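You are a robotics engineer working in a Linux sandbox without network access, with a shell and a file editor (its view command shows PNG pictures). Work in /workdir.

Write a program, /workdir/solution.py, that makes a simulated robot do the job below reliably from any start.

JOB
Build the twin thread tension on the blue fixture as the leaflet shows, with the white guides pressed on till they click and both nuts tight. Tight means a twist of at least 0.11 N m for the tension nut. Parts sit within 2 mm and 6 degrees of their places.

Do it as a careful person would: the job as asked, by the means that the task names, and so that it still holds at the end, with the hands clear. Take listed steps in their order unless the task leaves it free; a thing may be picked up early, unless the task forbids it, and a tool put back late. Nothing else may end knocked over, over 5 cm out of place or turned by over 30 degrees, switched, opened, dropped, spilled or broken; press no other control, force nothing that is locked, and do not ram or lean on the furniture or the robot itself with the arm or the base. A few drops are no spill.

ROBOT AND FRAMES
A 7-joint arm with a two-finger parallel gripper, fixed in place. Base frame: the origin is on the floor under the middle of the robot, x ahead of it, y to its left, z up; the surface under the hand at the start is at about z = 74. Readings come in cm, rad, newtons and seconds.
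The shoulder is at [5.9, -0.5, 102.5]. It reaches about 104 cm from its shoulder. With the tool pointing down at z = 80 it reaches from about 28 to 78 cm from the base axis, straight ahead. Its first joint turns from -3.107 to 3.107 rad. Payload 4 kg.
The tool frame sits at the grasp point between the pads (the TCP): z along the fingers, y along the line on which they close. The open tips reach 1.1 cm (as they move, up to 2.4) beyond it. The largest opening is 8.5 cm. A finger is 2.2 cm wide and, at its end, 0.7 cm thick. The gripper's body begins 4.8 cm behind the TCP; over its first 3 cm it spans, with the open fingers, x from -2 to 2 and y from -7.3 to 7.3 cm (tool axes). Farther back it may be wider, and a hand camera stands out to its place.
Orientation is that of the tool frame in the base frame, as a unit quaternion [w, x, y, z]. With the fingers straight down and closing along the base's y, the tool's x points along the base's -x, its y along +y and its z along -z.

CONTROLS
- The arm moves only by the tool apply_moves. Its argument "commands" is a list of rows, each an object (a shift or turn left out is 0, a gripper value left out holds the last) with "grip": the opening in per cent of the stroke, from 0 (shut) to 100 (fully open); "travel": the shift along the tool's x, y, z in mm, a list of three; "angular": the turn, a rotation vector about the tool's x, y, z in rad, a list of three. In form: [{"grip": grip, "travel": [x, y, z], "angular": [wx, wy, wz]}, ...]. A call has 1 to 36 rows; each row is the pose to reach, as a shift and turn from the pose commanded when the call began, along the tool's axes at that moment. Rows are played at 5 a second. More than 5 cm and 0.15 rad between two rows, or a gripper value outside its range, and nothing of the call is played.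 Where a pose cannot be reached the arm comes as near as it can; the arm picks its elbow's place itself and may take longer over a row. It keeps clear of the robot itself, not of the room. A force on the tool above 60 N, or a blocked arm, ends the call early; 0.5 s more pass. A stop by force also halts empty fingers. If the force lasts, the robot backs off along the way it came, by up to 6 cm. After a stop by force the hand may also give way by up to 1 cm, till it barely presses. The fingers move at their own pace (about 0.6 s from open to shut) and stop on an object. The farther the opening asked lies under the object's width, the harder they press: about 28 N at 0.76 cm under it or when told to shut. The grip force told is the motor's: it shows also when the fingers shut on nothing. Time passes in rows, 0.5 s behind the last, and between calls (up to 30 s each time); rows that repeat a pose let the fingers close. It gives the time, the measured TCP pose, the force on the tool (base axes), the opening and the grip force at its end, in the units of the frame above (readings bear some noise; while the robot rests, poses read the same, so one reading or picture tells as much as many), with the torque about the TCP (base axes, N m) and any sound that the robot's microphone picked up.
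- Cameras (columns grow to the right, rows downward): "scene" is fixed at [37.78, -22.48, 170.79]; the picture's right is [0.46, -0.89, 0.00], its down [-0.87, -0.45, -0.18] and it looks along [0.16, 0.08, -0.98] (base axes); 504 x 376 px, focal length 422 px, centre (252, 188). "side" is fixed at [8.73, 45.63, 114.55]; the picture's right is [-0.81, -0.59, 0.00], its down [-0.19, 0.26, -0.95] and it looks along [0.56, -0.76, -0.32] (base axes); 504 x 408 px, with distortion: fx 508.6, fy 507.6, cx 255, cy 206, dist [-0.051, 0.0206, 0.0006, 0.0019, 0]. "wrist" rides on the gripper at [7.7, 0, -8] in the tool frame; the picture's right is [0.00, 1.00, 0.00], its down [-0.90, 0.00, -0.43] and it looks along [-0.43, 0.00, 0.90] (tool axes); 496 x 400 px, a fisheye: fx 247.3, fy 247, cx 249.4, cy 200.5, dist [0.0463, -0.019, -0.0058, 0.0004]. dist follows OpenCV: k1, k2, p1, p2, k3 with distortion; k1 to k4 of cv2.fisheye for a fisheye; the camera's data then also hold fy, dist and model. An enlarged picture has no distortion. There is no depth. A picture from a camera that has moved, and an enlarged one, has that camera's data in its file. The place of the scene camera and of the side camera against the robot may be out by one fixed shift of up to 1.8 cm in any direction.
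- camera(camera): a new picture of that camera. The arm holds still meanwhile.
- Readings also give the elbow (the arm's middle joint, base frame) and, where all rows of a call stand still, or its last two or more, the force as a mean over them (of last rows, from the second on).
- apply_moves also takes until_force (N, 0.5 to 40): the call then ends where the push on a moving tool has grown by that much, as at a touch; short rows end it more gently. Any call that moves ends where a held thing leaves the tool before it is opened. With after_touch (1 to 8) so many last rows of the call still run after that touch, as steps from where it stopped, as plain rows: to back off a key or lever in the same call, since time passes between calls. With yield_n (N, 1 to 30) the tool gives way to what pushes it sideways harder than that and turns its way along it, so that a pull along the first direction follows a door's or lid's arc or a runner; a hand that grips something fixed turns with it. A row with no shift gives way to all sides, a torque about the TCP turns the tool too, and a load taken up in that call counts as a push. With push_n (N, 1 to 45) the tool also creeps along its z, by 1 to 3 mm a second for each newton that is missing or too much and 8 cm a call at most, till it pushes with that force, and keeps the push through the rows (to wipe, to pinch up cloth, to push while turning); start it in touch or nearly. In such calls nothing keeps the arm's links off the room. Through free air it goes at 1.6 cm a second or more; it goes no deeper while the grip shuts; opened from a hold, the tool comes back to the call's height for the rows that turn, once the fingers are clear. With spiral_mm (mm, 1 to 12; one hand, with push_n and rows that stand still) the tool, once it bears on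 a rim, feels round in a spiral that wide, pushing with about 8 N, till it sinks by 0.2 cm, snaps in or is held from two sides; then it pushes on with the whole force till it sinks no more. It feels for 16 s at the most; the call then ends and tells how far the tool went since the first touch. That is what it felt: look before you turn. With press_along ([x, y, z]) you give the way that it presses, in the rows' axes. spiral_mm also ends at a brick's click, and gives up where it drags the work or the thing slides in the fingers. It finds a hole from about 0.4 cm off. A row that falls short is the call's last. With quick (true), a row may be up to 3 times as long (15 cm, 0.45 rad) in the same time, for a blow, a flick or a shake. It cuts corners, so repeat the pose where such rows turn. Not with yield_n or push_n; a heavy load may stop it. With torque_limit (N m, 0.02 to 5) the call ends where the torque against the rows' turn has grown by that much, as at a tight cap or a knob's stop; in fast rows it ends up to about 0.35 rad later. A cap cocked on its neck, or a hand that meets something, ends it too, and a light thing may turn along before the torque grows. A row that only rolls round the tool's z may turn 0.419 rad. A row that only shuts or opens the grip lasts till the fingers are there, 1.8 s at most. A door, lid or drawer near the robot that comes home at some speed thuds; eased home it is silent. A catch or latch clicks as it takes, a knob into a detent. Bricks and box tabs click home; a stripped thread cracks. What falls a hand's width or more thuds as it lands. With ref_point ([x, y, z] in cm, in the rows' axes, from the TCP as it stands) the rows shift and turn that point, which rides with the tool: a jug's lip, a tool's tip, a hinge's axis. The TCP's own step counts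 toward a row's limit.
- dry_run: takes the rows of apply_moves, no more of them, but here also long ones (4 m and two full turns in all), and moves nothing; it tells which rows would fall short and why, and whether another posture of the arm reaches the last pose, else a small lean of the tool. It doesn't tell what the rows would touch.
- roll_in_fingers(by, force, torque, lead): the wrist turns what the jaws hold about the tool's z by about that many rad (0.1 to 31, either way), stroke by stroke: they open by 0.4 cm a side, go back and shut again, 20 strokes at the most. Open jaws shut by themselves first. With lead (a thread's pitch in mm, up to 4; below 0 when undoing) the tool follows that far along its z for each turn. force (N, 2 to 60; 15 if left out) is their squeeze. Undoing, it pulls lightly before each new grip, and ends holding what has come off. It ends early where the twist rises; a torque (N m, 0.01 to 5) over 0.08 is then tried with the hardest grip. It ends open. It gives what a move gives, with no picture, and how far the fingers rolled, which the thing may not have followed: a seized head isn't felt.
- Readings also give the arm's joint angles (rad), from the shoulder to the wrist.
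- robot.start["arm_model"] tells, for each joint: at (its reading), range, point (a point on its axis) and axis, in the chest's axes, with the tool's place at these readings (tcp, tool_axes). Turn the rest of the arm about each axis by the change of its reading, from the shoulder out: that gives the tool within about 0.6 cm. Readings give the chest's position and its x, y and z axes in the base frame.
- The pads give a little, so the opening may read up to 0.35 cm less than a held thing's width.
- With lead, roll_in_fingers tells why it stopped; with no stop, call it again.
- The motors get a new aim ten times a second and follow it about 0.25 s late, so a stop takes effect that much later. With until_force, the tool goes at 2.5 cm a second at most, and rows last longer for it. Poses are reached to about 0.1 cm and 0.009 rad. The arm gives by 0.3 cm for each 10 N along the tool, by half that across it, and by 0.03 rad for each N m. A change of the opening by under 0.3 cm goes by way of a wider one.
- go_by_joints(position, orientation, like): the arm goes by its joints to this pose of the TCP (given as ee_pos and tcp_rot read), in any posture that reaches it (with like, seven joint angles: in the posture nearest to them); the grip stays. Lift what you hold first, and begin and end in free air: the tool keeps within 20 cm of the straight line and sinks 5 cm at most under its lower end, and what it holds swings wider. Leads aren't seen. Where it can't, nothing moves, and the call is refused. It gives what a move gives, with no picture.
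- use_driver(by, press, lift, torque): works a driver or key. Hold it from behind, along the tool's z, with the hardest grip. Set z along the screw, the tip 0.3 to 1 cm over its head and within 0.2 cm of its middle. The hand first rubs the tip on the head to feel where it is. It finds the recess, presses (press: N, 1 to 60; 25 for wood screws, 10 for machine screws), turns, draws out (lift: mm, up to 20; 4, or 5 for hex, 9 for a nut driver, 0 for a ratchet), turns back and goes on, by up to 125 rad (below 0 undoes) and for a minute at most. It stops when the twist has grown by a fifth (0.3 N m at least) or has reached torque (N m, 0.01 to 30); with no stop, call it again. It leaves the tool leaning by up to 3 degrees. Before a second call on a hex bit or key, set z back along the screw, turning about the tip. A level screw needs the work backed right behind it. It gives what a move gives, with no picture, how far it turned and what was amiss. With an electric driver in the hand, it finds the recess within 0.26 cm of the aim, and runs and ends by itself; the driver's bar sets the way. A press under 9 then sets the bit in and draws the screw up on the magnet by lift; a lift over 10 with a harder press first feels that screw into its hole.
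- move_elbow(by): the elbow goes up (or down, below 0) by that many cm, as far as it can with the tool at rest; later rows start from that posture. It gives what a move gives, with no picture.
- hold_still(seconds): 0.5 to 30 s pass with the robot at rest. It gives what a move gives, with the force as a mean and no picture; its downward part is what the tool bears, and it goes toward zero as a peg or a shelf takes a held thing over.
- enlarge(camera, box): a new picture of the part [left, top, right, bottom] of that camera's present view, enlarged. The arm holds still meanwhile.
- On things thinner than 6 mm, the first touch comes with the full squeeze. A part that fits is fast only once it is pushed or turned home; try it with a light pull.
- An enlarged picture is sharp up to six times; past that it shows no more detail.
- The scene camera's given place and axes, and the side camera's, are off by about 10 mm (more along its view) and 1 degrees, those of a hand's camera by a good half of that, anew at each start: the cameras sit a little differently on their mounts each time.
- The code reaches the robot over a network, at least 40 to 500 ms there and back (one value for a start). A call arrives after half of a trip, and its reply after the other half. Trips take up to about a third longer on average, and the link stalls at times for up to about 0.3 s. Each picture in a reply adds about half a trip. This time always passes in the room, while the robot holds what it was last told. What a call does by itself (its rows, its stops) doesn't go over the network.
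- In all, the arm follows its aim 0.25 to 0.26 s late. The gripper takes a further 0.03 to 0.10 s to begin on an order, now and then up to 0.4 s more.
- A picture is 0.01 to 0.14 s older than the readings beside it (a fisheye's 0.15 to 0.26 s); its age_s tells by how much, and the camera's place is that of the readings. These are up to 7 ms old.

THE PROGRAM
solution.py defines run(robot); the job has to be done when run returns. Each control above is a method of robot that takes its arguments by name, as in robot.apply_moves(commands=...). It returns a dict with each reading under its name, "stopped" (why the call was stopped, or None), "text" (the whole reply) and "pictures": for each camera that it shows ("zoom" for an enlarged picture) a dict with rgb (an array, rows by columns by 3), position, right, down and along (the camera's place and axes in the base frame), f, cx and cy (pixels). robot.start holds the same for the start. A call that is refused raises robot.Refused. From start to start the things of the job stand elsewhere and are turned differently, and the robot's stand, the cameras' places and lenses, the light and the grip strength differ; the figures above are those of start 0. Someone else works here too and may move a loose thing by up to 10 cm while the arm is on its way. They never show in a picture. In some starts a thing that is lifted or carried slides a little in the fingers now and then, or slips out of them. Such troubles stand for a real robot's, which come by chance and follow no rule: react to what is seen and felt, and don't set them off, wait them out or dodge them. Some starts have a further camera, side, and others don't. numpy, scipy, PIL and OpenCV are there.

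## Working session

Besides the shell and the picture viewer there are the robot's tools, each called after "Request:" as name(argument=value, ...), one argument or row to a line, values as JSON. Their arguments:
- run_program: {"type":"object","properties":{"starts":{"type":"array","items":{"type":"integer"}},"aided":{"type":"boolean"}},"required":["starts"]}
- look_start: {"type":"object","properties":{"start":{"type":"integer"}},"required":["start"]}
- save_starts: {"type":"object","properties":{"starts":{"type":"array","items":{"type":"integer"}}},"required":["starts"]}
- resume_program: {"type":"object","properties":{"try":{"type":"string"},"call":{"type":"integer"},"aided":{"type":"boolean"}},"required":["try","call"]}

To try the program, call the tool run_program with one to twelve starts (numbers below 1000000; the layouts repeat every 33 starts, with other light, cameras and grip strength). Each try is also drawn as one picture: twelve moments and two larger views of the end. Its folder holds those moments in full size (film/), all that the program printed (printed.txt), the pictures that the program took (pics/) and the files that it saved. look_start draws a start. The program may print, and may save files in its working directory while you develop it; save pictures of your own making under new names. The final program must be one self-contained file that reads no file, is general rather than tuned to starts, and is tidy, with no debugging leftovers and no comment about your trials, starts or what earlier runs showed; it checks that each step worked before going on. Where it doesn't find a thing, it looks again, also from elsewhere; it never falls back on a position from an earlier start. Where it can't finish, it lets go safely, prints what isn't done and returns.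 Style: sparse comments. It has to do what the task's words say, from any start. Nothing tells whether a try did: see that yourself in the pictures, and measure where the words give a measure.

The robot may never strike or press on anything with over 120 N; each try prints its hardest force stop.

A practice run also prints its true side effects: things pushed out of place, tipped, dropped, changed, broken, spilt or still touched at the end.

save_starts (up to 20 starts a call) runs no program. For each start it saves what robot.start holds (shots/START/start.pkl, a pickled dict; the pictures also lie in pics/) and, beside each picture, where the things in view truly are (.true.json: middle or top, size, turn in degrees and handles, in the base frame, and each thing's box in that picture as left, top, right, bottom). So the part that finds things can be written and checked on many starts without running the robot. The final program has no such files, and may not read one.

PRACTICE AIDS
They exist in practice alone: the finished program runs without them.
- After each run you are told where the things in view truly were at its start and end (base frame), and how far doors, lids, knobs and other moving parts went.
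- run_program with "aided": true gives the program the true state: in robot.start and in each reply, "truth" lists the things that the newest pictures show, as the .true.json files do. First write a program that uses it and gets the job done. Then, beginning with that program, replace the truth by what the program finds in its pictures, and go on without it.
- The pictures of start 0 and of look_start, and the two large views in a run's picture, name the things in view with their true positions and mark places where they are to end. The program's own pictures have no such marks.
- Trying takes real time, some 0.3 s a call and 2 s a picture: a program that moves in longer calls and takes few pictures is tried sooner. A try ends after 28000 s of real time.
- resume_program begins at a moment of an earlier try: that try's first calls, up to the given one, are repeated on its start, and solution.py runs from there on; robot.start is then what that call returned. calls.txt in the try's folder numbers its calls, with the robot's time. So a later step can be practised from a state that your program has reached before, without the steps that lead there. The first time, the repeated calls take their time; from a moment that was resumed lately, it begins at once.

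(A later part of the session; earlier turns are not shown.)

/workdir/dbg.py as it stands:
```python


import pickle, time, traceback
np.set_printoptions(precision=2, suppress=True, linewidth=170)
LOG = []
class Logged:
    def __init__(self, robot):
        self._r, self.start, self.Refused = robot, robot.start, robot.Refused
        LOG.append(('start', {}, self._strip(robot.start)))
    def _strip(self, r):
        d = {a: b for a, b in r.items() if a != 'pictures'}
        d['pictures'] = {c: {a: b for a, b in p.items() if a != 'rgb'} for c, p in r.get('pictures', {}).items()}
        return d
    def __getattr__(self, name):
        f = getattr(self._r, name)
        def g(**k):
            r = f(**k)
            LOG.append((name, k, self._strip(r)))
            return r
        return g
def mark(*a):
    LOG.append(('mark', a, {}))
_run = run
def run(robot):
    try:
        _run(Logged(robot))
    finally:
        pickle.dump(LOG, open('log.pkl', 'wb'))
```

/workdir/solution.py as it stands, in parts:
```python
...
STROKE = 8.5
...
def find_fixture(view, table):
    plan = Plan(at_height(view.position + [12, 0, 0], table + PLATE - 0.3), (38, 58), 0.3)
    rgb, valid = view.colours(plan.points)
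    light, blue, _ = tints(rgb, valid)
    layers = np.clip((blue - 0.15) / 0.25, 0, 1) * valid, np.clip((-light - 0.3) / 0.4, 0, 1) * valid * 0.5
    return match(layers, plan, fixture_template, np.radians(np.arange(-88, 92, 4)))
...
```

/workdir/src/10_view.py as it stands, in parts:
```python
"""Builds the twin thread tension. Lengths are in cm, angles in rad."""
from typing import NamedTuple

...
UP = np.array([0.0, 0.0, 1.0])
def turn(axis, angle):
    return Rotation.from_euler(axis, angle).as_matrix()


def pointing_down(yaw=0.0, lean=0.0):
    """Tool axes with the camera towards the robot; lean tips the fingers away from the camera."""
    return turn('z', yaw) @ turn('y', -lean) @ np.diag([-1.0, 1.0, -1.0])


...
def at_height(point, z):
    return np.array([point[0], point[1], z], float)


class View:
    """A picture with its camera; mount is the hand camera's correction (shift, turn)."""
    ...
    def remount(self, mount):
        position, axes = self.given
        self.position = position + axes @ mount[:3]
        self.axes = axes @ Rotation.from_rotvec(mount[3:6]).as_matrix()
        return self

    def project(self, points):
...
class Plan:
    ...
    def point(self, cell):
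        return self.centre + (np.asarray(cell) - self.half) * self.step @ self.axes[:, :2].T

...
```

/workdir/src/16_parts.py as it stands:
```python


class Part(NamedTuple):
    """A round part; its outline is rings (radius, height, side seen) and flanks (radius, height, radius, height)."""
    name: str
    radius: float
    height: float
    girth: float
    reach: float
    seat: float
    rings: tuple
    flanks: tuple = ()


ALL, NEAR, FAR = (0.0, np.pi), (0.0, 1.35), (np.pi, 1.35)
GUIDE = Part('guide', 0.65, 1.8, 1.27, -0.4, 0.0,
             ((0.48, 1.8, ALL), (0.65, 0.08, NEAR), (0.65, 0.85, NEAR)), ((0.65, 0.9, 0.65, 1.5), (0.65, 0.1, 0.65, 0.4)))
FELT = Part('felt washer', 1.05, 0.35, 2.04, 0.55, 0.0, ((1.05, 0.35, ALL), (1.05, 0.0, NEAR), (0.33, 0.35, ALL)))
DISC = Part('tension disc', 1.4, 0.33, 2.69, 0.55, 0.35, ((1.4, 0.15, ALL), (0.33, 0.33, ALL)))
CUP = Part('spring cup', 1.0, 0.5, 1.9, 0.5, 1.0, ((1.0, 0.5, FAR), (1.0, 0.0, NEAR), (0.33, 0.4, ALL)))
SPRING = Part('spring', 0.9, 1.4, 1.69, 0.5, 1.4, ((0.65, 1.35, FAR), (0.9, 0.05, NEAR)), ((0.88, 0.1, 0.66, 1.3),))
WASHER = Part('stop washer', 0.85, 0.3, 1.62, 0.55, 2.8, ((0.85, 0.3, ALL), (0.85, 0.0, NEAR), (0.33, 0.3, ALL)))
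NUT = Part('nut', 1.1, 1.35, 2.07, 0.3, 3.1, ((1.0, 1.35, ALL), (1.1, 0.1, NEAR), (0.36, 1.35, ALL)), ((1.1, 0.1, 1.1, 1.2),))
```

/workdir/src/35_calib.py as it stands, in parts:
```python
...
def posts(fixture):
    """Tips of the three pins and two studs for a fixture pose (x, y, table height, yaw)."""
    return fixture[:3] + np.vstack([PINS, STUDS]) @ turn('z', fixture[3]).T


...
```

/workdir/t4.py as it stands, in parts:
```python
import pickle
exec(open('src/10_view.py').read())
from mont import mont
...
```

View /workdir/tmp/a.png

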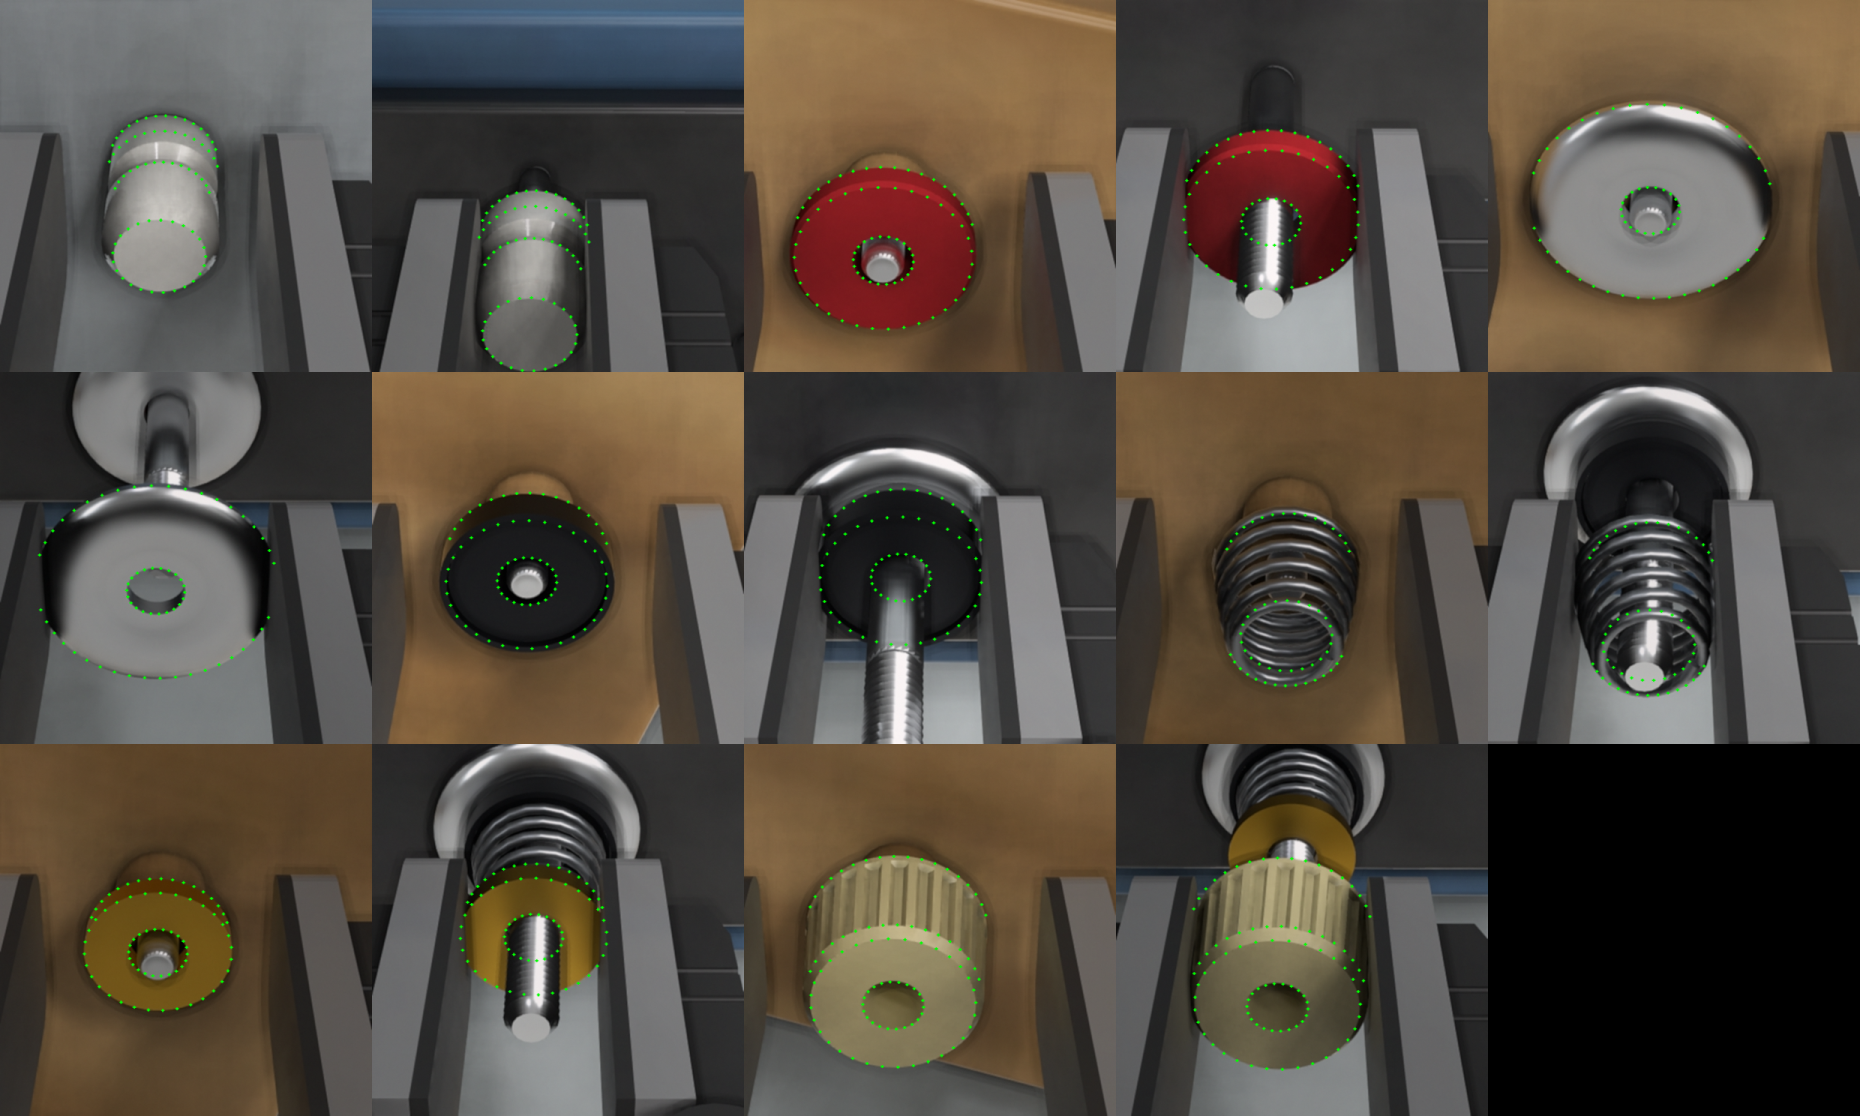

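```bash
cd /workdir; python3 - <<'EOF'
s=open('src/16_parts.py').read()
s=s[:s.index('ALL, NEAR')]+'''ALL, NEAR, FAR = (0.0, np.pi), (0.0, 1.35), (np.pi, 1.35)
GUIDE = Part('guide', 0.65, 1.8, 1.27, -0.4, ((0.5, 1.8, ALL), (0.66, 0.08, NEAR), (0.57, 0.88, NEAR)),
             ((0.63, 0.95, 0.63, 1.5), (0.65, 0.1, 0.65, 0.4)))
FELT = Part('felt washer', 1.03, 0.35, 2.04, 0.55, ((1.0, 0.35, ALL), (1.02, 0.02, NEAR), (0.335, 0.35, ALL)))
DISC = Part('tension disc', 1.4, 0.33, 2.69, 0.55, ((1.4, 0.15, ALL), (0.335, 0.23, ALL)))
CUP = Part('spring cup', 0.97, 0.5, 1.9, 0.5, ((0.965, 0.5, FAR), (0.955, 0.03, NEAR), (0.34, 0.41, ALL)))
SPRING = Part('spring', 0.88, 1.4, 1.69, 0.5, ((0.62, 1.35, FAR), (0.82, 0.1, NEAR), (0.485, 1.27, ALL)),
              ((0.86, 0.15, 0.64, 1.3),))
WASHER = Part('stop washer', 0.84, 0.3, 1.62, 0.55, ((0.835, 0.3, ALL), (0.83, 0.0, NEAR), (0.335, 0.3, ALL)))
NUT = Part('nut', 1.09, 1.35, 2.07, 0.3, ((0.9, 1.35, ALL), (1.085, 0.1, NEAR), (0.33, 1.35, ALL)),
           ((1.06, 0.1, 1.06, 1.2),))
STACK = ((FELT, 0.0), (DISC, 0.35), (DISC, 0.68), (CUP, 1.0), (SPRING, 1.4), (WASHER, 2.8), (NUT, 3.1))
'''
s=s.replace("    seat: float\n","")
open('src/16_parts.py','w').write(s)
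s=open('src/10_view.py').read()
s=s.replace('from typing import','import copy\nimport time\nfrom typing import')
open('src/10_view.py','w').write(s)
EOF
cat > src/20_arm.py <<'EOF'


class Trouble(Exception):
    """A step did not work."""


class Slipped(Trouble):
    """The part has left the fingers."""


class Arm:
    """Moves the tool to poses in the base frame and takes the hand camera's pictures."""

    def __init__(self, robot):
        self.robot = robot
        self.mount = np.zeros(6)
        self.note(robot.start)
        self.first_view = View(robot.start['pictures']['wrist'])
        position, axes = self.first_view.given
        self.camera = self.axes.T @ (position - self.position), self.axes.T @ axes
        self.side = -1.0 if self.reply['joint angles'][6] > 0 else 1.0
        self.shoulder = np.array(robot.start['chest position']) + robot.start['arm_model']['point'][0]

    def note(self, reply):
        self.reply = reply
        self.position = np.array(reply['ee_pos'], float)
        self.axes = Rotation.from_quat(np.roll(reply['tcp_rot'], -1)).as_matrix()
        self.width = reply['grip_width']
        self.force = np.array(reply.get('mean force', reply['ft_force']), float)
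        self.stopped = reply['stopped'] or ''
        return reply

    def at(self, local):
        return self.position + self.axes @ local

    def bearing(self, point):
        return np.arctan2(point[1] - self.shoulder[1], point[0] - self.shoulder[0])

    def easy_yaw(self, point, extra=0.0):
        """A yaw that keeps the last joint off its limit and the camera on the robot's side."""
        return self.bearing(point) + (0.4 + extra) * self.side

    def row(self, position, axes, width=None):
        row = {'travel': (10 * self.axes.T @ (position - self.position)).tolist(),
               'angular': Rotation.from_matrix(self.axes.T @ axes).as_rotvec().tolist()}
        if width is not None:
            row['grip'] = float(np.clip(width / STROKE * 100, 0, 100))
        return row

    def follow(self, legs, width=None, step=3.5, hold=0, **options):
        """Runs through (position, axes) legs; axes of None keep the orientation."""
        poses, here, facing = [], self.position, self.axes
        for position, axes in legs:
            axes = facing if axes is None else axes
            swing = Rotation.from_matrix(facing.T @ axes).as_rotvec()
            count = int(max(np.linalg.norm(position - here) / step, np.linalg.norm(swing) / 0.13)) + 1
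            for part in np.arange(1, count + 1) / count:
                poses.append((here + part * (position - here), facing @ Rotation.from_rotvec(part * swing).as_matrix()))
            here, facing = position, axes
        poses += poses[-1:] * hold
        for first in range(0, len(poses), 36):
            rows = [self.row(*pose, width) for pose in poses[first:first + 36]]
            self.note(self.robot.apply_moves(commands=rows, **options))
            if self.stopped:
                break
        return self.reply

    def move(self, position, axes=None, **options):
        return self.follow([(position, axes)], **options)

    def shift(self, by, **options):
        return self.move(self.position + by, **options)

    def unwind(self, position, axes):
        """Goes by the joints to a pose, with the elbow up and the wrist within its range."""
        like = [self.bearing(position), 0.5, 0.0, 1.4, 0.0, 1.25, -2.74 * self.side]
        quaternion = np.roll(Rotation.from_matrix(axes).as_quat(), 1)
        try:
            self.note(self.robot.go_by_joints(position=position.tolist(), orientation=quaternion.tolist(), like=like))
        except self.robot.Refused:
            self.move(position, axes)

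    def picture(self, take):
        """A view taken at rest: a picture is older than the pose that comes with it."""
        for _ in range(3):
            time.sleep(0.3)
            view = View(take(), self.mount)
            if np.linalg.norm(view.given[0] - self.at(self.camera[0])) < 0.03:
                break
            self.note(self.robot.hold_still(seconds=0.5))
        return view

    def look(self):
        return self.picture(lambda: self.robot.camera(camera='wrist')['pictures']['wrist'])

    def zoom(self, point, radius):
        """An enlarged view that shows a ball of this radius round the point."""
        lens = copy.copy(self.first_view)
        lens.given = self.at(self.camera[0]), self.axes @ self.camera[1]
        lens.remount(self.mount)
        uv = lens.project(point + radius * np.array([[1, 0], [0, 1], [-1, 0], [0, -1]]) @ lens.axes[:, :2].T)
        middle, half = uv.mean(0), max(np.ptp(uv, axis=0).max() / 2, 40)
        size = np.array(lens.rgb.shape[1::-1])
        box = np.r_[np.clip(middle - half, 0, size - 40), np.clip(middle + half, 40, size)].astype(int).tolist()
        return self.picture(lambda: self.robot.enlarge(camera='wrist', box=box)['pictures']['zoom'])
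EOF
cat > exp.py <<'EOF'


def run(robot):
    a=Arm(robot)
    _,F,yaw=find_fixture(a.first_view,74)
    def over(C):
        R=pointing_down(a.easy_yaw(C,-.15),.2)
        return at_height(C-11*turn('z',a.easy_yaw(C,-.15))[:,0],108)-R@a.camera[0],R
    a.unwind(*over(F)); print(a.reply['joint angles'],a.reply['time_s'])
    mark('over'); v=a.look(); _,F,yaw=find_fixture(v,74); mark('F',F,yaw)
    C=at_height(F,79.5)
    for extra,lean in ((1.0,0),(.5,.45),(0,-.35),(-.25,0)):
        R=pointing_down(a.easy_yaw(F,extra),lean)
        a.move(C-R@[1.0,0,9.5],R,hold=1)
        mark('cal'); a.zoom(C,8.5)
    print(a.reply['joint angles'],a.stopped,a.reply['time_s'])
    views=[]
    fx=np.r_[F[:2],74,yaw]
    for k in (0,3,1,4,2):
        T=posts(fx)[k]; R=pointing_down(a.easy_yaw(T))
        a.move(at_height(T,86),R,hold=1,width=5); mark('post',k); a.zoom(T,4.5)
    a.shift(8*UP,width=8.5)
    for dy in (24,-24):
        a.move(*over(F+[2,dy,0])); print(a.reply['joint angles'],a.stopped,a.reply['time_s'])
        mark('over'); a.look(); mark('board'); a.zoom(at_height(F+[0,dy,0],76),15)
EOF
cat > build.sh <<'EOF'
#!/bin/sh
# usage: build.sh [extra files...]
cat src/[1-9]*.py "$@" > solution.py
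python3 -c "compile(open('solution.py').read(),'solution.py','exec')"
EOF
chmod +x build.sh; ./build.sh exp.py dbg.py
```

```text
(no output)
```

Request:
run_program(
  starts=[0,1,2,3,4,5,6,7,8,9,10,11],
)

```text
start 0: the program ran to its end; ended at 60 s after 61 calls; force stops 0; side effects: none; picture: runs/010_start0/film.png
truly, at the start (base frame, cm): felt washer middle [59.5, 6.7, 76.6], turned -104.0 degrees; felt washer middle [60.8, 12.1, 76.6], turned -104.0 degrees; tension disc middle [63.6, -0.1, 76.6], turned -104.0 degrees; tension disc middle [64.9, 5.4, 76.6], turned -104.0 degrees; tension disc middle [66.2, 10.8, 76.6], turned -104.0 degrees; tension disc middle [58.2, 1.2, 76.6], turned -104.0 degrees; spring cup middle [52.9, -38.9, 76.6], turned -109.0 degrees; spring cup middle [54.8, -33.6, 76.6], turned -109.0 degrees; tension spring middle [56.4, -46.1, 77.1], turned -109.0 degrees; tension spring middle [58.2, -40.8, 77.1], turned -109.0 degrees; stop washer middle [60.1, -35.5, 76.5], turned -109.0 degrees; stop washer middle [51.1, -44.2, 76.5], turned -109.0 degrees; thread guide middle [49.0, 6.6, 74.9], turned -50.0 degrees; thread guide middle [49.6, 0.3, 74.9], turned -4.0 degrees; thread guide middle [67.3, -16.5, 74.9], turned -156.0 degrees; tension nut middle [63.5, -42.6, 77.1], turned -109.0 degrees
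truly, at the end (base frame, cm): felt washer middle [59.5, 6.7, 76.6], turned -104.0 degrees; felt washer middle [60.8, 12.1, 76.6], turned -104.0 degrees; tension disc middle [63.6, -0.1, 76.6], turned -104.0 degrees; tension disc middle [64.9, 5.4, 76.6], turned -104.0 degrees; tension disc middle [66.2, 10.8, 76.6], turned -104.0 degrees; tension disc middle [58.2, 1.2, 76.6], turned -104.0 degrees; spring cup middle [52.9, -38.9, 76.6], turned -109.0 degrees; spring cup middle [54.8, -33.6, 76.6], turned -109.0 degrees; tension spring middle [56.4, -46.1, 77.1], turned -109.0 degrees; tension spring middle [58.2, -40.8, 77.1], turned -109.0 degrees; stop washer middle [60.1, -35.5, 76.5], turned -109.0 degrees; stop washer middle [51.1, -44.2, 76.5], turned -109.0 degrees; thread guide middle [49.0, 6.6, 74.9], turned -50.0 degrees; thread guide middle [49.6, 0.3, 74.9], turned -4.0 degrees; thread guide middle [67.3, -16.5, 74.9], turned -156.0 degrees; tension nut middle [63.5, -42.6, 77.1], turned -109.0 degrees
[-0.227, 0.361, 0.175, 1.531, -0.141, 1.075, -2.751] 2.9
[-0.072, 0.688, 0.386, 1.426, -0.267, 1.084, -2.793]  28.6
[0.267, 0.37, 0.208, 1.504, -0.154, 1.091, -2.752]  51.2
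[-0.471, 0.703, 0.475, 0.993, -0.393, 1.332, -2.655]  57.1

start 1: the program ran to its end; ended at 73 s after 68 calls; force stops 0; side effects: none; picture: runs/010_start1/film.png
truly, at the start (base frame, cm): felt washer middle [54.2, 11.8, 76.6], turned -107.0 degrees; felt washer middle [55.9, 17.2, 76.6], turned -107.0 degrees; tension disc middle [57.9, 4.8, 76.6], turned -107.0 degrees; tension disc middle [59.6, 10.2, 76.6], turned -107.0 degrees; tension disc middle [61.2, 15.5, 76.6], turned -107.0 degrees; tension disc middle [52.6, 6.5, 76.6], turned -107.0 degrees; spring cup middle [58.7, -35.5, 76.6], turned -110.0 degrees; spring cup middle [60.6, -30.3, 76.6], turned -110.0 degrees; tension spring middle [62.0, -42.7, 77.1], turned -110.0 degrees; tension spring middle [63.9, -37.5, 77.1], turned -110.0 degrees; stop washer middle [65.9, -32.2, 76.5], turned -110.0 degrees; stop washer middle [56.7, -40.8, 76.5], turned -110.0 degrees; thread guide middle [66.0, -10.5, 74.9], turned 126.0 degrees; thread guide middle [67.0, -15.9, 74.9], turned -104.0 degrees; thread guide middle [59.8, 23.9, 74.9], turned 123.0 degrees; tension nut middle [69.2, -39.4, 77.1], turned -110.0 degrees
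truly, at the end (base frame, cm): felt washer middle [54.2, 11.8, 76.6], turned -107.0 degrees; felt washer middle [55.9, 17.2, 76.6], turned -107.0 degrees; tension disc middle [57.9, 4.8, 76.6], turned -107.0 degrees; tension disc middle [59.6, 10.2, 76.6], turned -107.0 degrees; tension disc middle [61.2, 15.5, 76.6], turned -107.0 degrees; tension disc middle [52.6, 6.5, 76.6], turned -107.0 degrees; spring cup middle [58.7, -35.5, 76.6], turned -110.0 degrees; spring cup middle [60.6, -30.3, 76.6], turned -110.0 degrees; tension spring middle [62.0, -42.7, 77.1], turned -110.0 degrees; tension spring middle [63.9, -37.5, 77.1], turned -110.0 degrees; stop washer middle [65.9, -32.2, 76.5], turned -110.0 degrees; stop washer middle [56.7, -40.8, 76.5], turned -110.0 degrees; thread guide middle [66.0, -10.5, 74.9], turned 126.0 degrees; thread guide middle [67.0, -15.9, 74.9], turned -104.0 degrees; thread guide middle [59.8, 23.9, 74.9], turned 123.0 degrees; tension nut middle [69.2, -39.4, 77.1], turned -110.0 degrees
[-0.155, 0.346, 0.124, 1.548, -0.122, 1.059, -2.772] 3.1
[0.012, 0.672, 0.346, 1.442, -0.234, 1.07, -2.817]  30.0
[0.33, 0.417, 0.176, 1.442, -0.148, 1.107, -2.758]  55.8
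[-0.379, 0.635, 0.452, 1.121, -0.36, 1.267, -2.653]  69.9

start 2: the program ran to its end; ended at 54 s after 54 calls; force stops 0; side effects: none; picture: runs/010_start2/film.png
truly, at the start (base frame, cm): felt washer middle [56.7, 14.0, 76.6], turned -96.0 degrees; felt washer middle [57.3, 19.6, 76.6], turned -96.0 degrees; tension disc middle [61.6, 7.8, 76.6], turned -96.0 degrees; tension disc middle [62.2, 13.4, 76.6], turned -96.0 degrees; tension disc middle [62.8, 19.0, 76.6], turned -96.0 degrees; tension disc middle [56.1, 8.5, 76.6], turned -96.0 degrees; spring cup middle [56.3, -32.4, 76.6], turned -119.0 degrees; spring cup middle [59.0, -27.5, 76.6], turned -119.0 degrees; tension spring middle [58.5, -40.0, 77.1], turned -119.0 degrees; tension spring middle [61.2, -35.1, 77.1], turned -119.0 degrees; stop washer middle [63.9, -30.2, 76.5], turned -119.0 degrees; stop washer middle [53.6, -37.3, 76.5], turned -119.0 degrees; thread guide middle [84.1, 16.2, 74.9], turned 73.0 degrees; thread guide middle [62.7, 26.5, 74.9], turned -5.0 degrees; thread guide middle [79.8, 5.0, 74.9], turned -126.0 degrees; tension nut middle [66.1, -37.8, 77.1], turned -119.0 degrees
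truly, at the end (base frame, cm): felt washer middle [56.7, 14.0, 76.6], turned -96.0 degrees; felt washer middle [57.3, 19.6, 76.6], turned -96.0 degrees; tension disc middle [61.6, 7.8, 76.6], turned -96.0 degrees; tension disc middle [62.2, 13.4, 76.6], turned -96.0 degrees; tension disc middle [62.8, 19.0, 76.6], turned -96.0 degrees; tension disc middle [56.1, 8.5, 76.6], turned -96.0 degrees; spring cup middle [56.3, -32.4, 76.6], turned -119.0 degrees; spring cup middle [59.0, -27.5, 76.6], turned -119.0 degrees; tension spring middle [58.5, -40.0, 77.1], turned -119.0 degrees; tension spring middle [61.2, -35.1, 77.1], turned -119.0 degrees; stop washer middle [63.9, -30.2, 76.5], turned -119.0 degrees; stop washer middle [53.6, -37.3, 76.5], turned -119.0 degrees; thread guide middle [84.1, 16.2, 74.9], turned 73.0 degrees; thread guide middle [62.7, 26.5, 74.9], turned -5.0 degrees; thread guide middle [79.8, 5.0, 74.9], turned -126.0 degrees; tension nut middle [66.1, -37.8, 77.1], turned -119.0 degrees
[-0.229, 0.447, -0.162, 1.401, 0.148, 1.11, 2.766] 5.0
[-0.291, 0.784, -0.229, 1.215, 0.175, 1.168, 2.883]  24.2
[0.105, 0.559, -0.298, 1.239, 0.243, 1.189, 2.716]  44.2
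[-0.534, 0.724, -0.086, 0.911, 0.117, 1.321, 2.822]  49.8

start 3: the program ran to its end; ended at 81 s after 70 calls; force stops 0; side effects: none; picture: runs/010_start3/film.png
truly, at the start (base frame, cm): felt washer middle [60.9, 2.7, 76.6], turned -89.0 degrees; felt washer middle [60.9, 8.3, 76.6], turned -89.0 degrees; tension disc middle [66.6, -2.9, 76.6], turned -89.0 degrees; tension disc middle [66.5, 2.7, 76.6], turned -89.0 degrees; tension disc middle [66.5, 8.3, 76.6], turned -89.0 degrees; tension disc middle [61.0, -2.9, 76.6], turned -89.0 degrees; spring cup middle [45.8, -45.1, 76.6], turned -93.0 degrees; spring cup middle [46.2, -39.5, 76.6], turned -93.0 degrees; tension spring middle [51.1, -51.1, 77.1], turned -93.0 degrees; tension spring middle [51.4, -45.5, 77.1], turned -93.0 degrees; stop washer middle [51.8, -39.9, 76.5], turned -93.0 degrees; stop washer middle [45.5, -50.7, 76.5], turned -93.0 degrees; thread guide middle [50.7, 12.7, 74.9], turned 160.0 degrees; thread guide middle [65.4, -19.5, 74.9], turned -165.0 degrees; thread guide middle [49.4, 5.1, 74.9], turned -171.0 degrees; tension nut middle [57.0, -45.8, 77.1], turned -93.0 degrees
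truly, at the end (base frame, cm): felt washer middle [60.9, 2.7, 76.6], turned -89.0 degrees; felt washer middle [60.9, 8.3, 76.6], turned -89.0 degrees; tension disc middle [66.6, -2.9, 76.6], turned -89.0 degrees; tension disc middle [66.5, 2.7, 76.6], turned -89.0 degrees; tension disc middle [66.5, 8.3, 76.6], turned -89.0 degrees; tension disc middle [61.0, -2.9, 76.6], turned -89.0 degrees; spring cup middle [45.8, -45.1, 76.6], turned -93.0 degrees; spring cup middle [46.2, -39.5, 76.6], turned -93.0 degrees; tension spring middle [51.1, -51.1, 77.1], turned -93.0 degrees; tension spring middle [51.4, -45.5, 77.1], turned -93.0 degrees; stop washer middle [51.8, -39.9, 76.5], turned -93.0 degrees; stop washer middle [45.5, -50.7, 76.5], turned -93.0 degrees; thread guide middle [50.7, 12.7, 74.9], turned 160.0 degrees; thread guide middle [65.4, -19.5, 74.9], turned -165.0 degrees; thread guide middle [49.4, 5.1, 74.9], turned -171.0 degrees; tension nut middle [57.0, -45.8, 77.1], turned -93.0 degrees
[-0.332, 0.386, 0.143, 1.489, -0.133, 1.086, -2.77] 3.5
[-0.208, 0.714, 0.298, 1.353, -0.22, 1.107, -2.829]  30.7
[0.105, 0.361, 0.106, 1.52, -0.108, 1.079, -2.779]  62.5
[-0.586, 0.773, 0.372, 0.84, -0.346, 1.379, -2.712]  77.7

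start 4: the program ran to its end; ended at 75 s after 83 calls; force stops 0; side effects: none; picture: runs/010_start4/film.png
truly, at the start (base frame, cm): felt washer middle [59.8, 22.5, 76.6], turned -88.0 degrees; felt washer middle [59.6, 28.1, 76.6], turned -88.0 degrees; tension disc middle [65.5, 17.1, 76.6], turned -88.0 degrees; tension disc middle [65.4, 22.7, 76.6], turned -88.0 degrees; tension disc middle [65.2, 28.3, 76.6], turned -88.0 degrees; tension disc middle [59.9, 16.9, 76.6], turned -88.0 degrees; spring cup middle [55.9, -32.9, 76.6], turned -63.0 degrees; spring cup middle [53.3, -27.9, 76.6], turned -63.0 degrees; tension spring middle [63.4, -35.4, 77.1], turned -63.0 degrees; tension spring middle [60.8, -30.4, 77.1], turned -63.0 degrees; stop washer middle [58.3, -25.4, 76.5], turned -63.0 degrees; stop washer middle [58.4, -37.9, 76.5], turned -63.0 degrees; thread guide middle [49.3, 18.4, 74.9], turned 127.0 degrees; thread guide middle [52.7, 5.5, 74.9], turned 92.0 degrees; thread guide middle [74.7, 22.5, 74.9], turned -173.0 degrees; tension nut middle [65.8, -27.9, 77.1], turned -63.0 degrees
truly, at the end (base frame, cm): felt washer middle [59.8, 22.5, 76.6], turned -88.0 degrees; felt washer middle [59.6, 28.1, 76.6], turned -88.0 degrees; tension disc middle [65.5, 17.1, 76.6], turned -88.0 degrees; tension disc middle [65.4, 22.7, 76.6], turned -88.0 degrees; tension disc middle [65.2, 28.3, 76.6], turned -88.0 degrees; tension disc middle [59.9, 16.9, 76.6], turned -88.0 degrees; spring cup middle [55.9, -32.9, 76.6], turned -63.0 degrees; spring cup middle [53.3, -27.9, 76.6], turned -63.0 degrees; tension spring middle [63.4, -35.4, 77.1], turned -63.0 degrees; tension spring middle [60.8, -30.4, 77.1],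 turned -63.0 degrees; stop washer middle [58.3, -25.4, 76.5], turned -63.0 degrees; stop washer middle [58.4, -37.9, 76.5], turned -63.0 degrees; thread guide middle [49.3, 18.4, 74.9], turned 127.0 degrees; thread guide middle [52.7, 5.5, 74.9], turned 92.0 degrees; thread guide middle [74.7, 22.5, 74.9], turned -173.0 degrees; tension nut middle [65.8, -27.9, 77.1], turned -63.0 degrees
[-0.173, 0.295, -0.204, 1.634, 0.141, 1.031, 2.756] 3.5
[-0.335, 0.66, -0.412, 1.513, 0.291, 1.03, 2.754]  23.2
[0.052, 0.492, -0.559, 1.398, 0.363, 1.154, 2.602]  53.8
[-0.602, 0.543, -0.262, 1.257, 0.223, 1.178, 2.719]  66.3

start 5: the program ran to its end; ended at 74 s after 82 calls; force stops 0; side effects: none; picture: runs/010_start5/film.png
truly, at the start (base frame, cm): felt washer middle [58.7, 14.0, 76.6], turned -90.0 degrees; felt washer middle [58.7, 19.6, 76.6], turned -90.0 degrees; tension disc middle [64.3, 8.4, 76.6], turned -90.0 degrees; tension disc middle [64.3, 14.0, 76.6], turned -90.0 degrees; tension disc middle [64.3, 19.6, 76.6], turned -90.0 degrees; tension disc middle [58.7, 8.4, 76.6], turned -90.0 degrees; spring cup middle [56.4, -39.1, 76.6], turned -75.0 degrees; spring cup middle [55.0, -33.7, 76.6], turned -75.0 degrees; tension spring middle [63.3, -43.1, 77.1], turned -75.0 degrees; tension spring middle [61.8, -37.7, 77.1], turned -75.0 degrees; stop washer middle [60.4, -32.3, 76.5], turned -75.0 degrees; stop washer middle [57.8, -44.5, 76.5], turned -75.0 degrees; thread guide middle [60.3, 2.6, 74.9], turned -51.0 degrees; thread guide middle [56.7, 26.1, 74.9], turned 25.0 degrees; thread guide middle [69.6, 0.8, 74.9], turned -5.0 degrees; tension nut middle [67.2, -36.3, 77.1], turned -75.0 degrees
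truly, at the end (base frame, cm): felt washer middle [58.7, 14.0, 76.6], turned -90.0 degrees; felt washer middle [58.7, 19.6, 76.6], turned -90.0 degrees; tension disc middle [64.3, 8.4, 76.6], turned -90.0 degrees; tension disc middle [64.3, 14.0, 76.6], turned -90.0 degrees; tension disc middle [64.3, 19.6, 76.6], turned -90.0 degrees; tension disc middle [58.7, 8.4, 76.6], turned -90.0 degrees; spring cup middle [56.4, -39.1, 76.6], turned -75.0 degrees; spring cup middle [55.0, -33.7, 76.6], turned -75.0 degrees; tension spring middle [63.3, -43.1, 77.1], turned -75.0 degrees; tension spring middle [61.8, -37.7, 77.1], turned -75.0 degrees; stop washer middle [60.4, -32.3, 76.5], turned -75.0 degrees; stop washer middle [57.8, -44.5, 76.5], turned -75.0 degrees; thread guide middle [60.3, 2.6, 74.9], turned -51.0 degrees; thread guide middle [56.7, 26.1, 74.9], turned 25.0 degrees; thread guide middle [69.6, 0.8, 74.9], turned -5.0 degrees; tension nut middle [67.2, -36.3, 77.1], turned -75.0 degrees
[-0.236, 0.337, -0.134, 1.567, 0.124, 1.052, 2.772] 3.3
[-0.401, 0.675, -0.33, 1.454, 0.234, 1.054, 2.815]  30.2
[-0.023, 0.442, -0.478, 1.473, 0.309, 1.103, 2.639]  53.1
[-0.642, 0.602, -0.176, 1.138, 0.173, 1.216, 2.766]  65.8

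start 6: the program ran to its end; ended at 78 s after 71 calls; force stops 0; side effects: none; picture: runs/010_start6/film.png
truly, at the start (base frame, cm): felt washer middle [55.6, 14.2, 76.6], turned -87.0 degrees; felt washer middle [55.3, 19.8, 76.6], turned -87.0 degrees; tension disc middle [61.4, 8.9, 76.6], turned -87.0 degrees; tension disc middle [61.2, 14.5, 76.6], turned -87.0 degrees; tension disc middle [60.9, 20.0, 76.6], turned -87.0 degrees; tension disc middle [55.8, 8.6, 76.6], turned -87.0 degrees; spring cup middle [57.3, -40.8, 76.6], turned -73.0 degrees; spring cup middle [55.6, -35.5, 76.6], turned -73.0 degrees; tension spring middle [64.3, -44.5, 77.1], turned -73.0 degrees; tension spring middle [62.7, -39.2, 77.1], turned -73.0 degrees; stop washer middle [61.0, -33.8, 76.5], turned -73.0 degrees; stop washer middle [59.0, -46.2, 76.5], turned -73.0 degrees; thread guide middle [54.9, -20.6, 74.9], turned 130.0 degrees; thread guide middle [66.6, -17.9, 74.9], turned -92.0 degrees; thread guide middle [74.2, -4.4, 74.9], turned -136.0 degrees; tension nut middle [68.0, -37.5, 77.1], turned -73.0 degrees
truly, at the end (base frame, cm): felt washer middle [55.6, 14.2, 76.6], turned -87.0 degrees; felt washer middle [55.3, 19.8, 76.6], turned -87.0 degrees; tension disc middle [61.4, 8.9, 76.6], turned -87.0 degrees; tension disc middle [61.2, 14.5, 76.6], turned -87.0 degrees; tension disc middle [60.9, 20.0, 76.6], turned -87.0 degrees; tension disc middle [55.8, 8.6, 76.6], turned -87.0 degrees; spring cup middle [57.3, -40.8, 76.6], turned -73.0 degrees; spring cup middle [55.6, -35.5, 76.6], turned -73.0 degrees; tension spring middle [64.3, -44.5, 77.1], turned -73.0 degrees; tension spring middle [62.7, -39.2, 77.1],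 turned -73.0 degrees; stop washer middle [61.0, -33.8, 76.5], turned -73.0 degrees; stop washer middle [59.0, -46.2, 76.5], turned -73.0 degrees; thread guide middle [54.9, -20.6, 74.9], turned 130.0 degrees; thread guide middle [66.6, -17.9, 74.9], turned -92.0 degrees; thread guide middle [74.2, -4.4, 74.9], turned -136.0 degrees; tension nut middle [68.0, -37.5, 77.1], turned -73.0 degrees
[-0.262, 0.464, -0.047, 1.365, 0.089, 1.122, 2.812] 5.7
[-0.367, 0.782, -0.18, 1.213, 0.141, 1.159, 2.892]  34.1
[0.021, 0.504, -0.286, 1.33, 0.234, 1.154, 2.7]  61.4
[-0.6, 0.799, -0.065, 0.764, 0.098, 1.395, 2.84]  75.4

start 7: the program ran to its end; ended at 91 s after 97 calls; force stops 0; side effects: none; picture: runs/010_start7/film.png
truly, at the start (base frame, cm): felt washer middle [53.1, 5.0, 76.6], turned -112.0 degrees; felt washer middle [55.2, 10.2, 76.6], turned -112.0 degrees; tension disc middle [56.1, -2.3, 76.6], turned -112.0 degrees; tension disc middle [58.2, 2.9, 76.6], turned -112.0 degrees; tension disc middle [60.4, 8.1, 76.6], turned -112.0 degrees; tension disc middle [51.0, -0.2, 76.6], turned -112.0 degrees; spring cup middle [49.7, -45.1, 76.6], turned -79.0 degrees; spring cup middle [48.7, -39.6, 76.6], turned -79.0 degrees; tension spring middle [56.3, -49.5, 77.1], turned -79.0 degrees; tension spring middle [55.2, -44.0, 77.1], turned -79.0 degrees; stop washer middle [54.2, -38.5, 76.5], turned -79.0 degrees; stop washer middle [50.8, -50.6, 76.5], turned -79.0 degrees; thread guide middle [57.0, 17.2, 74.9], turned 127.0 degrees; thread guide middle [60.5, -8.4, 74.9], turned 22.0 degrees; thread guide middle [74.6, -17.6, 74.9], turned -140.0 degrees; tension nut middle [60.7, -43.0, 77.1], turned -79.0 degrees
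truly, at the end (base frame, cm): felt washer middle [53.1, 5.0, 76.6], turned -112.0 degrees; felt washer middle [55.2, 10.2, 76.6], turned -112.0 degrees; tension disc middle [56.1, -2.3, 76.6], turned -112.0 degrees; tension disc middle [58.2, 2.9, 76.6], turned -112.0 degrees; tension disc middle [60.4, 8.1, 76.6], turned -112.0 degrees; tension disc middle [51.0, -0.2, 76.6], turned -112.0 degrees; spring cup middle [49.7, -45.1, 76.6], turned -79.0 degrees; spring cup middle [48.7, -39.6, 76.6], turned -79.0 degrees; tension spring middle [56.3, -49.5, 77.1], turned -79.0 degrees; tension spring middle [55.2, -44.0, 77.1], turned -79.0 degrees; stop washer middle [54.2, -38.5, 76.5], turned -79.0 degrees; stop washer middle [50.8, -50.6, 76.5], turned -79.0 degrees; thread guide middle [57.0, 17.2, 74.9], turned 127.0 degrees; thread guide middle [60.5, -8.4, 74.9], turned 22.0 degrees; thread guide middle [74.6, -17.6, 74.9], turned -140.0 degrees; tension nut middle [60.7, -43.0, 77.1], turned -79.0 degrees
[-0.316, 0.372, 0.154, 1.515, -0.141, 1.07, -2.754] 3.1
[-0.199, 0.686, 0.304, 1.405, -0.222, 1.082, -2.822]  36.1
[0.106, 0.347, 0.091, 1.55, -0.106, 1.059, -2.779]  68.8
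[-0.579, 0.744, 0.377, 0.892, -0.335, 1.365, -2.707]  81.6

start 8: the program ran to its end; ended at 85 s after 71 calls; force stops 0; side effects: none; picture: runs/010_start8/film.png
truly, at the start (base frame, cm): felt washer middle [55.0, 30.0, 76.6], turned -96.0 degrees; felt washer middle [55.5, 35.6, 76.6], turned -96.0 degrees; tension disc middle [60.0, 23.9, 76.6], turned -96.0 degrees; tension disc middle [60.5, 29.5, 76.6], turned -96.0 degrees; tension disc middle [61.1, 35.0, 76.6], turned -96.0 degrees; tension disc middle [54.4, 24.5, 76.6], turned -96.0 degrees; spring cup middle [56.2, -29.7, 76.6], turned -88.0 degrees; spring cup middle [56.0, -24.1, 76.6], turned -88.0 degrees; tension spring middle [62.0, -35.0, 77.1], turned -88.0 degrees; tension spring middle [61.8, -29.4, 77.1], turned -88.0 degrees; stop washer middle [61.6, -23.8, 76.5], turned -88.0 degrees; stop washer middle [56.4, -35.3, 76.5], turned -88.0 degrees; thread guide middle [49.2, -9.6, 74.9], turned -96.0 degrees; thread guide middle [67.5, -6.3, 74.9], turned 8.0 degrees; thread guide middle [72.6, 12.2, 74.9], turned -119.0 degrees; tension nut middle [67.4, -29.2, 77.1], turned -88.0 degrees
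truly, at the end (base frame, cm): felt washer middle [55.0, 30.0, 76.6], turned -96.0 degrees; felt washer middle [55.5, 35.6, 76.6], turned -96.0 degrees; tension disc middle [60.0, 23.9, 76.6], turned -96.0 degrees; tension disc middle [60.5, 29.5, 76.6], turned -96.0 degrees; tension disc middle [61.1, 35.0, 76.6], turned -96.0 degrees; tension disc middle [54.4, 24.5, 76.6], turned -96.0 degrees; spring cup middle [56.2, -29.7, 76.6], turned -88.0 degrees; spring cup middle [56.0, -24.1, 76.6], turned -88.0 degrees; tension spring middle [62.0, -35.0, 77.1], turned -88.0 degrees; tension spring middle [61.8, -29.4, 77.1], turned -88.0 degrees; stop washer middle [61.6, -23.8, 76.5], turned -88.0 degrees; stop washer middle [56.4, -35.3, 76.5], turned -88.0 degrees; thread guide middle [49.2, -9.6, 74.9], turned -96.0 degrees; thread guide middle [67.5, -6.3, 74.9], turned 8.0 degrees; thread guide middle [72.6, 12.2, 74.9], turned -119.0 degrees; tension nut middle [67.4, -29.2, 77.1], turned -88.0 degrees
[-0.108, 0.288, -0.211, 1.641, 0.138, 1.033, 2.756] 3.2
[-0.257, 0.658, -0.426, 1.518, 0.293, 1.035, 2.756]  43.4
[0.176, 0.518, -0.517, 1.354, 0.367, 1.162, 2.599]  73.7
[-0.555, 0.478, -0.265, 1.367, 0.208, 1.131, 2.724]  81.5

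start 9: the program ran to its end; ended at 98 s after 84 calls; force stops 0; side effects: none; picture: runs/010_start9/film.png
truly, at the start (base frame, cm): felt washer middle [58.9, 19.4, 76.6], turned -88.0 degrees; felt washer middle [58.7, 25.0, 76.6], turned -88.0 degrees; tension disc middle [64.7, 14.0, 76.6], turned -88.0 degrees; tension disc middle [64.5, 19.6, 76.6], turned -88.0 degrees; tension disc middle [64.3, 25.2, 76.6], turned -88.0 degrees; tension disc middle [59.1, 13.8, 76.6], turned -88.0 degrees; spring cup middle [49.1, -26.0, 76.6], turned -118.0 degrees; spring cup middle [51.7, -21.1, 76.6], turned -118.0 degrees; tension spring middle [51.4, -33.6, 77.1], turned -118.0 degrees; tension spring middle [54.0, -28.6, 77.1], turned -118.0 degrees; stop washer middle [56.6, -23.7, 76.5], turned -118.0 degrees; stop washer middle [46.5, -31.0, 76.5], turned -118.0 degrees; thread guide middle [76.2, 27.9, 74.9], turned -110.0 degrees; thread guide middle [64.9, -2.6, 74.9], turned -36.0 degrees; thread guide middle [53.0, 12.0, 74.9], turned 120.0 degrees; tension nut middle [59.0, -31.2, 77.1], turned -118.0 degrees
truly, at the end (base frame, cm): felt washer middle [58.9, 19.4, 76.6], turned -88.0 degrees; felt washer middle [58.7, 25.0, 76.6], turned -88.0 degrees; tension disc middle [64.7, 14.0, 76.6], turned -88.0 degrees; tension disc middle [64.5, 19.6, 76.6], turned -88.0 degrees; tension disc middle [64.3, 25.2, 76.6], turned -88.0 degrees; tension disc middle [59.1, 13.8, 76.6], turned -88.0 degrees; spring cup middle [49.1, -26.0, 76.6], turned -118.0 degrees; spring cup middle [51.7, -21.1, 76.6], turned -118.0 degrees; tension spring middle [51.4, -33.6, 77.1], turned -118.0 degrees; tension spring middle [54.0, -28.6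, 77.1], turned -118.0 degrees; stop washer middle [56.6, -23.7, 76.5], turned -118.0 degrees; stop washer middle [46.5, -31.0, 76.5], turned -118.0 degrees; thread guide middle [76.2, 27.9, 74.9], turned -110.0 degrees; thread guide middle [64.9, -2.6, 74.9], turned -36.0 degrees; thread guide middle [53.0, 12.0, 74.9], turned 120.0 degrees; tension nut middle [59.0, -31.2, 77.1], turned -118.0 degrees
[-0.185, 0.311, -0.197, 1.613, 0.148, 1.035, 2.749] 7.5
[-0.335, 0.675, -0.426, 1.478, 0.3, 1.054, 2.756]  35.1
[0.059, 0.51, -0.559, 1.382, 0.372, 1.155, 2.595]  71.6
[-0.611, 0.538, -0.265, 1.258, 0.22, 1.176, 2.728]  87.2

start 10: the program ran to its end; ended at 78 s after 70 calls; force stops 0; side effects: none; picture: runs/010_start10/film.png
truly, at the start (base frame, cm): felt washer middle [49.8, 16.0, 76.6], turned -77.0 degrees; felt washer middle [48.5, 21.5, 76.6], turned -77.0 degrees; tension disc middle [56.5, 11.8, 76.6], turned -77.0 degrees; tension disc middle [55.2, 17.3, 76.6], turned -77.0 degrees; tension disc middle [54.0, 22.7, 76.6], turned -77.0 degrees; tension disc middle [51.0, 10.6, 76.6], turned -77.0 degrees; spring cup middle [53.6, -31.1, 76.6], turned -112.0 degrees; spring cup middle [55.7, -26.0, 76.6], turned -112.0 degrees; tension spring middle [56.6, -38.4, 77.1], turned -112.0 degrees; tension spring middle [58.7, -33.3, 77.1], turned -112.0 degrees; stop washer middle [60.9, -28.1, 76.5], turned -112.0 degrees; stop washer middle [51.4, -36.3, 76.5], turned -112.0 degrees; thread guide middle [50.6, 1.3, 74.9], turned -85.0 degrees; thread guide middle [63.6, 1.1, 74.9], turned -30.0 degrees; thread guide middle [75.1, 9.7, 74.9], turned 8.0 degrees; tension nut middle [63.9, -35.4, 77.1], turned -112.0 degrees
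truly, at the end (base frame, cm): felt washer middle [49.8, 16.0, 76.6], turned -77.0 degrees; felt washer middle [48.5, 21.5, 76.6], turned -77.0 degrees; tension disc middle [56.5, 11.8, 76.6], turned -77.0 degrees; tension disc middle [55.2, 17.3, 76.6], turned -77.0 degrees; tension disc middle [54.0, 22.7, 76.6], turned -77.0 degrees; tension disc middle [51.0, 10.6, 76.6], turned -77.0 degrees; spring cup middle [53.6, -31.1, 76.6], turned -112.0 degrees; spring cup middle [55.7, -26.0, 76.6], turned -112.0 degrees; tension spring middle [56.6, -38.4, 77.1], turned -112.0 degrees; tension spring middle [58.7, -33.3, 77.1], turned -112.0 degrees; stop washer middle [60.9, -28.1, 76.5], turned -112.0 degrees; stop washer middle [51.4, -36.3, 76.5], turned -112.0 degrees; thread guide middle [50.6, 1.3, 74.9], turned -85.0 degrees; thread guide middle [63.6, 1.1, 74.9], turned -30.0 degrees; thread guide middle [75.1, 9.7, 74.9], turned 8.0 degrees; tension nut middle [63.9, -35.4, 77.1], turned -112.0 degrees
[-0.157, 0.319, 0.127, 1.587, -0.117, 1.049, -2.773] 3.4
[0.003, 0.641, 0.346, 1.504, -0.237, 1.037, -2.794]  28.2
[0.332, 0.379, 0.169, 1.504, -0.14, 1.079, -2.758]  60.3
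[-0.4, 0.606, 0.438, 1.168, -0.34, 1.243, -2.649]  67.1

start 11: the program ran to its end; ended at 95 s after 77 calls; force stops 0; side effects: none; picture: runs/010_start11/film.png
truly, at the start (base frame, cm): felt washer middle [49.3, 13.5, 76.6], turned -83.0 degrees; felt washer middle [48.6, 19.0, 76.6], turned -83.0 degrees; tension disc middle [55.6, 8.6, 76.6], turned -83.0 degrees; tension disc middle [54.9, 14.2, 76.6], turned -83.0 degrees; tension disc middle [54.1, 19.7, 76.6], turned -83.0 degrees; tension disc middle [50.0, 7.9, 76.6], turned -83.0 degrees; spring cup middle [54.3, -39.4, 76.6], turned -116.0 degrees; spring cup middle [56.7, -34.3, 76.6], turned -116.0 degrees; tension spring middle [56.8, -46.9, 77.1], turned -116.0 degrees; tension spring middle [59.3, -41.8, 77.1], turned -116.0 degrees; stop washer middle [61.8, -36.8, 76.5], turned -116.0 degrees; stop washer middle [51.8, -44.4, 76.5], turned -116.0 degrees; thread guide middle [51.1, -7.2, 74.9], turned 78.0 degrees; thread guide middle [61.4, 21.3, 76.3], turned 85.0 degrees; thread guide middle [66.4, -16.3, 74.9], turned 95.0 degrees; tension nut middle [64.3, -44.3, 77.1], turned -116.0 degrees
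truly, at the end (base frame, cm): felt washer middle [49.3, 13.5, 76.6], turned -83.0 degrees; felt washer middle [48.6, 19.0, 76.6], turned -83.0 degrees; tension disc middle [55.6, 8.6, 76.6], turned -83.0 degrees; tension disc middle [54.9, 14.2, 76.6], turned -83.0 degrees; tension disc middle [54.1, 19.7, 76.6], turned -83.0 degrees; tension disc middle [50.0, 7.9, 76.6], turned -83.0 degrees; spring cup middle [54.3, -39.4, 76.6], turned -116.0 degrees; spring cup middle [56.7, -34.3, 76.6], turned -116.0 degrees; tension spring middle [56.8, -46.9, 77.1], turned -116.0 degrees; tension spring middle [59.3, -41.8, 77.1], turned -116.0 degrees; stop washer middle [61.8, -36.8, 76.5], turned -116.0 degrees; stop washer middle [51.8, -44.4, 76.5], turned -116.0 degrees; thread guide middle [51.1, -7.2, 74.9], turned 78.0 degrees; thread guide middle [61.4, 21.3, 76.3], turned 85.0 degrees; thread guide middle [66.4, -16.3, 74.9], turned 95.0 degrees; tension nut middle [64.3, -44.3, 77.1], turned -116.0 degrees
[-0.237, 0.353, 0.136, 1.539, -0.122, 1.07, -2.766] 3.4
[-0.101, 0.688, 0.305, 1.407, -0.216, 1.079, -2.824]  28.8
[0.206, 0.391, 0.103, 1.492, -0.117, 1.07, -2.777]  65.3
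[-0.485, 0.684, 0.398, 1.011, -0.337, 1.309, -2.686]  82.2
```

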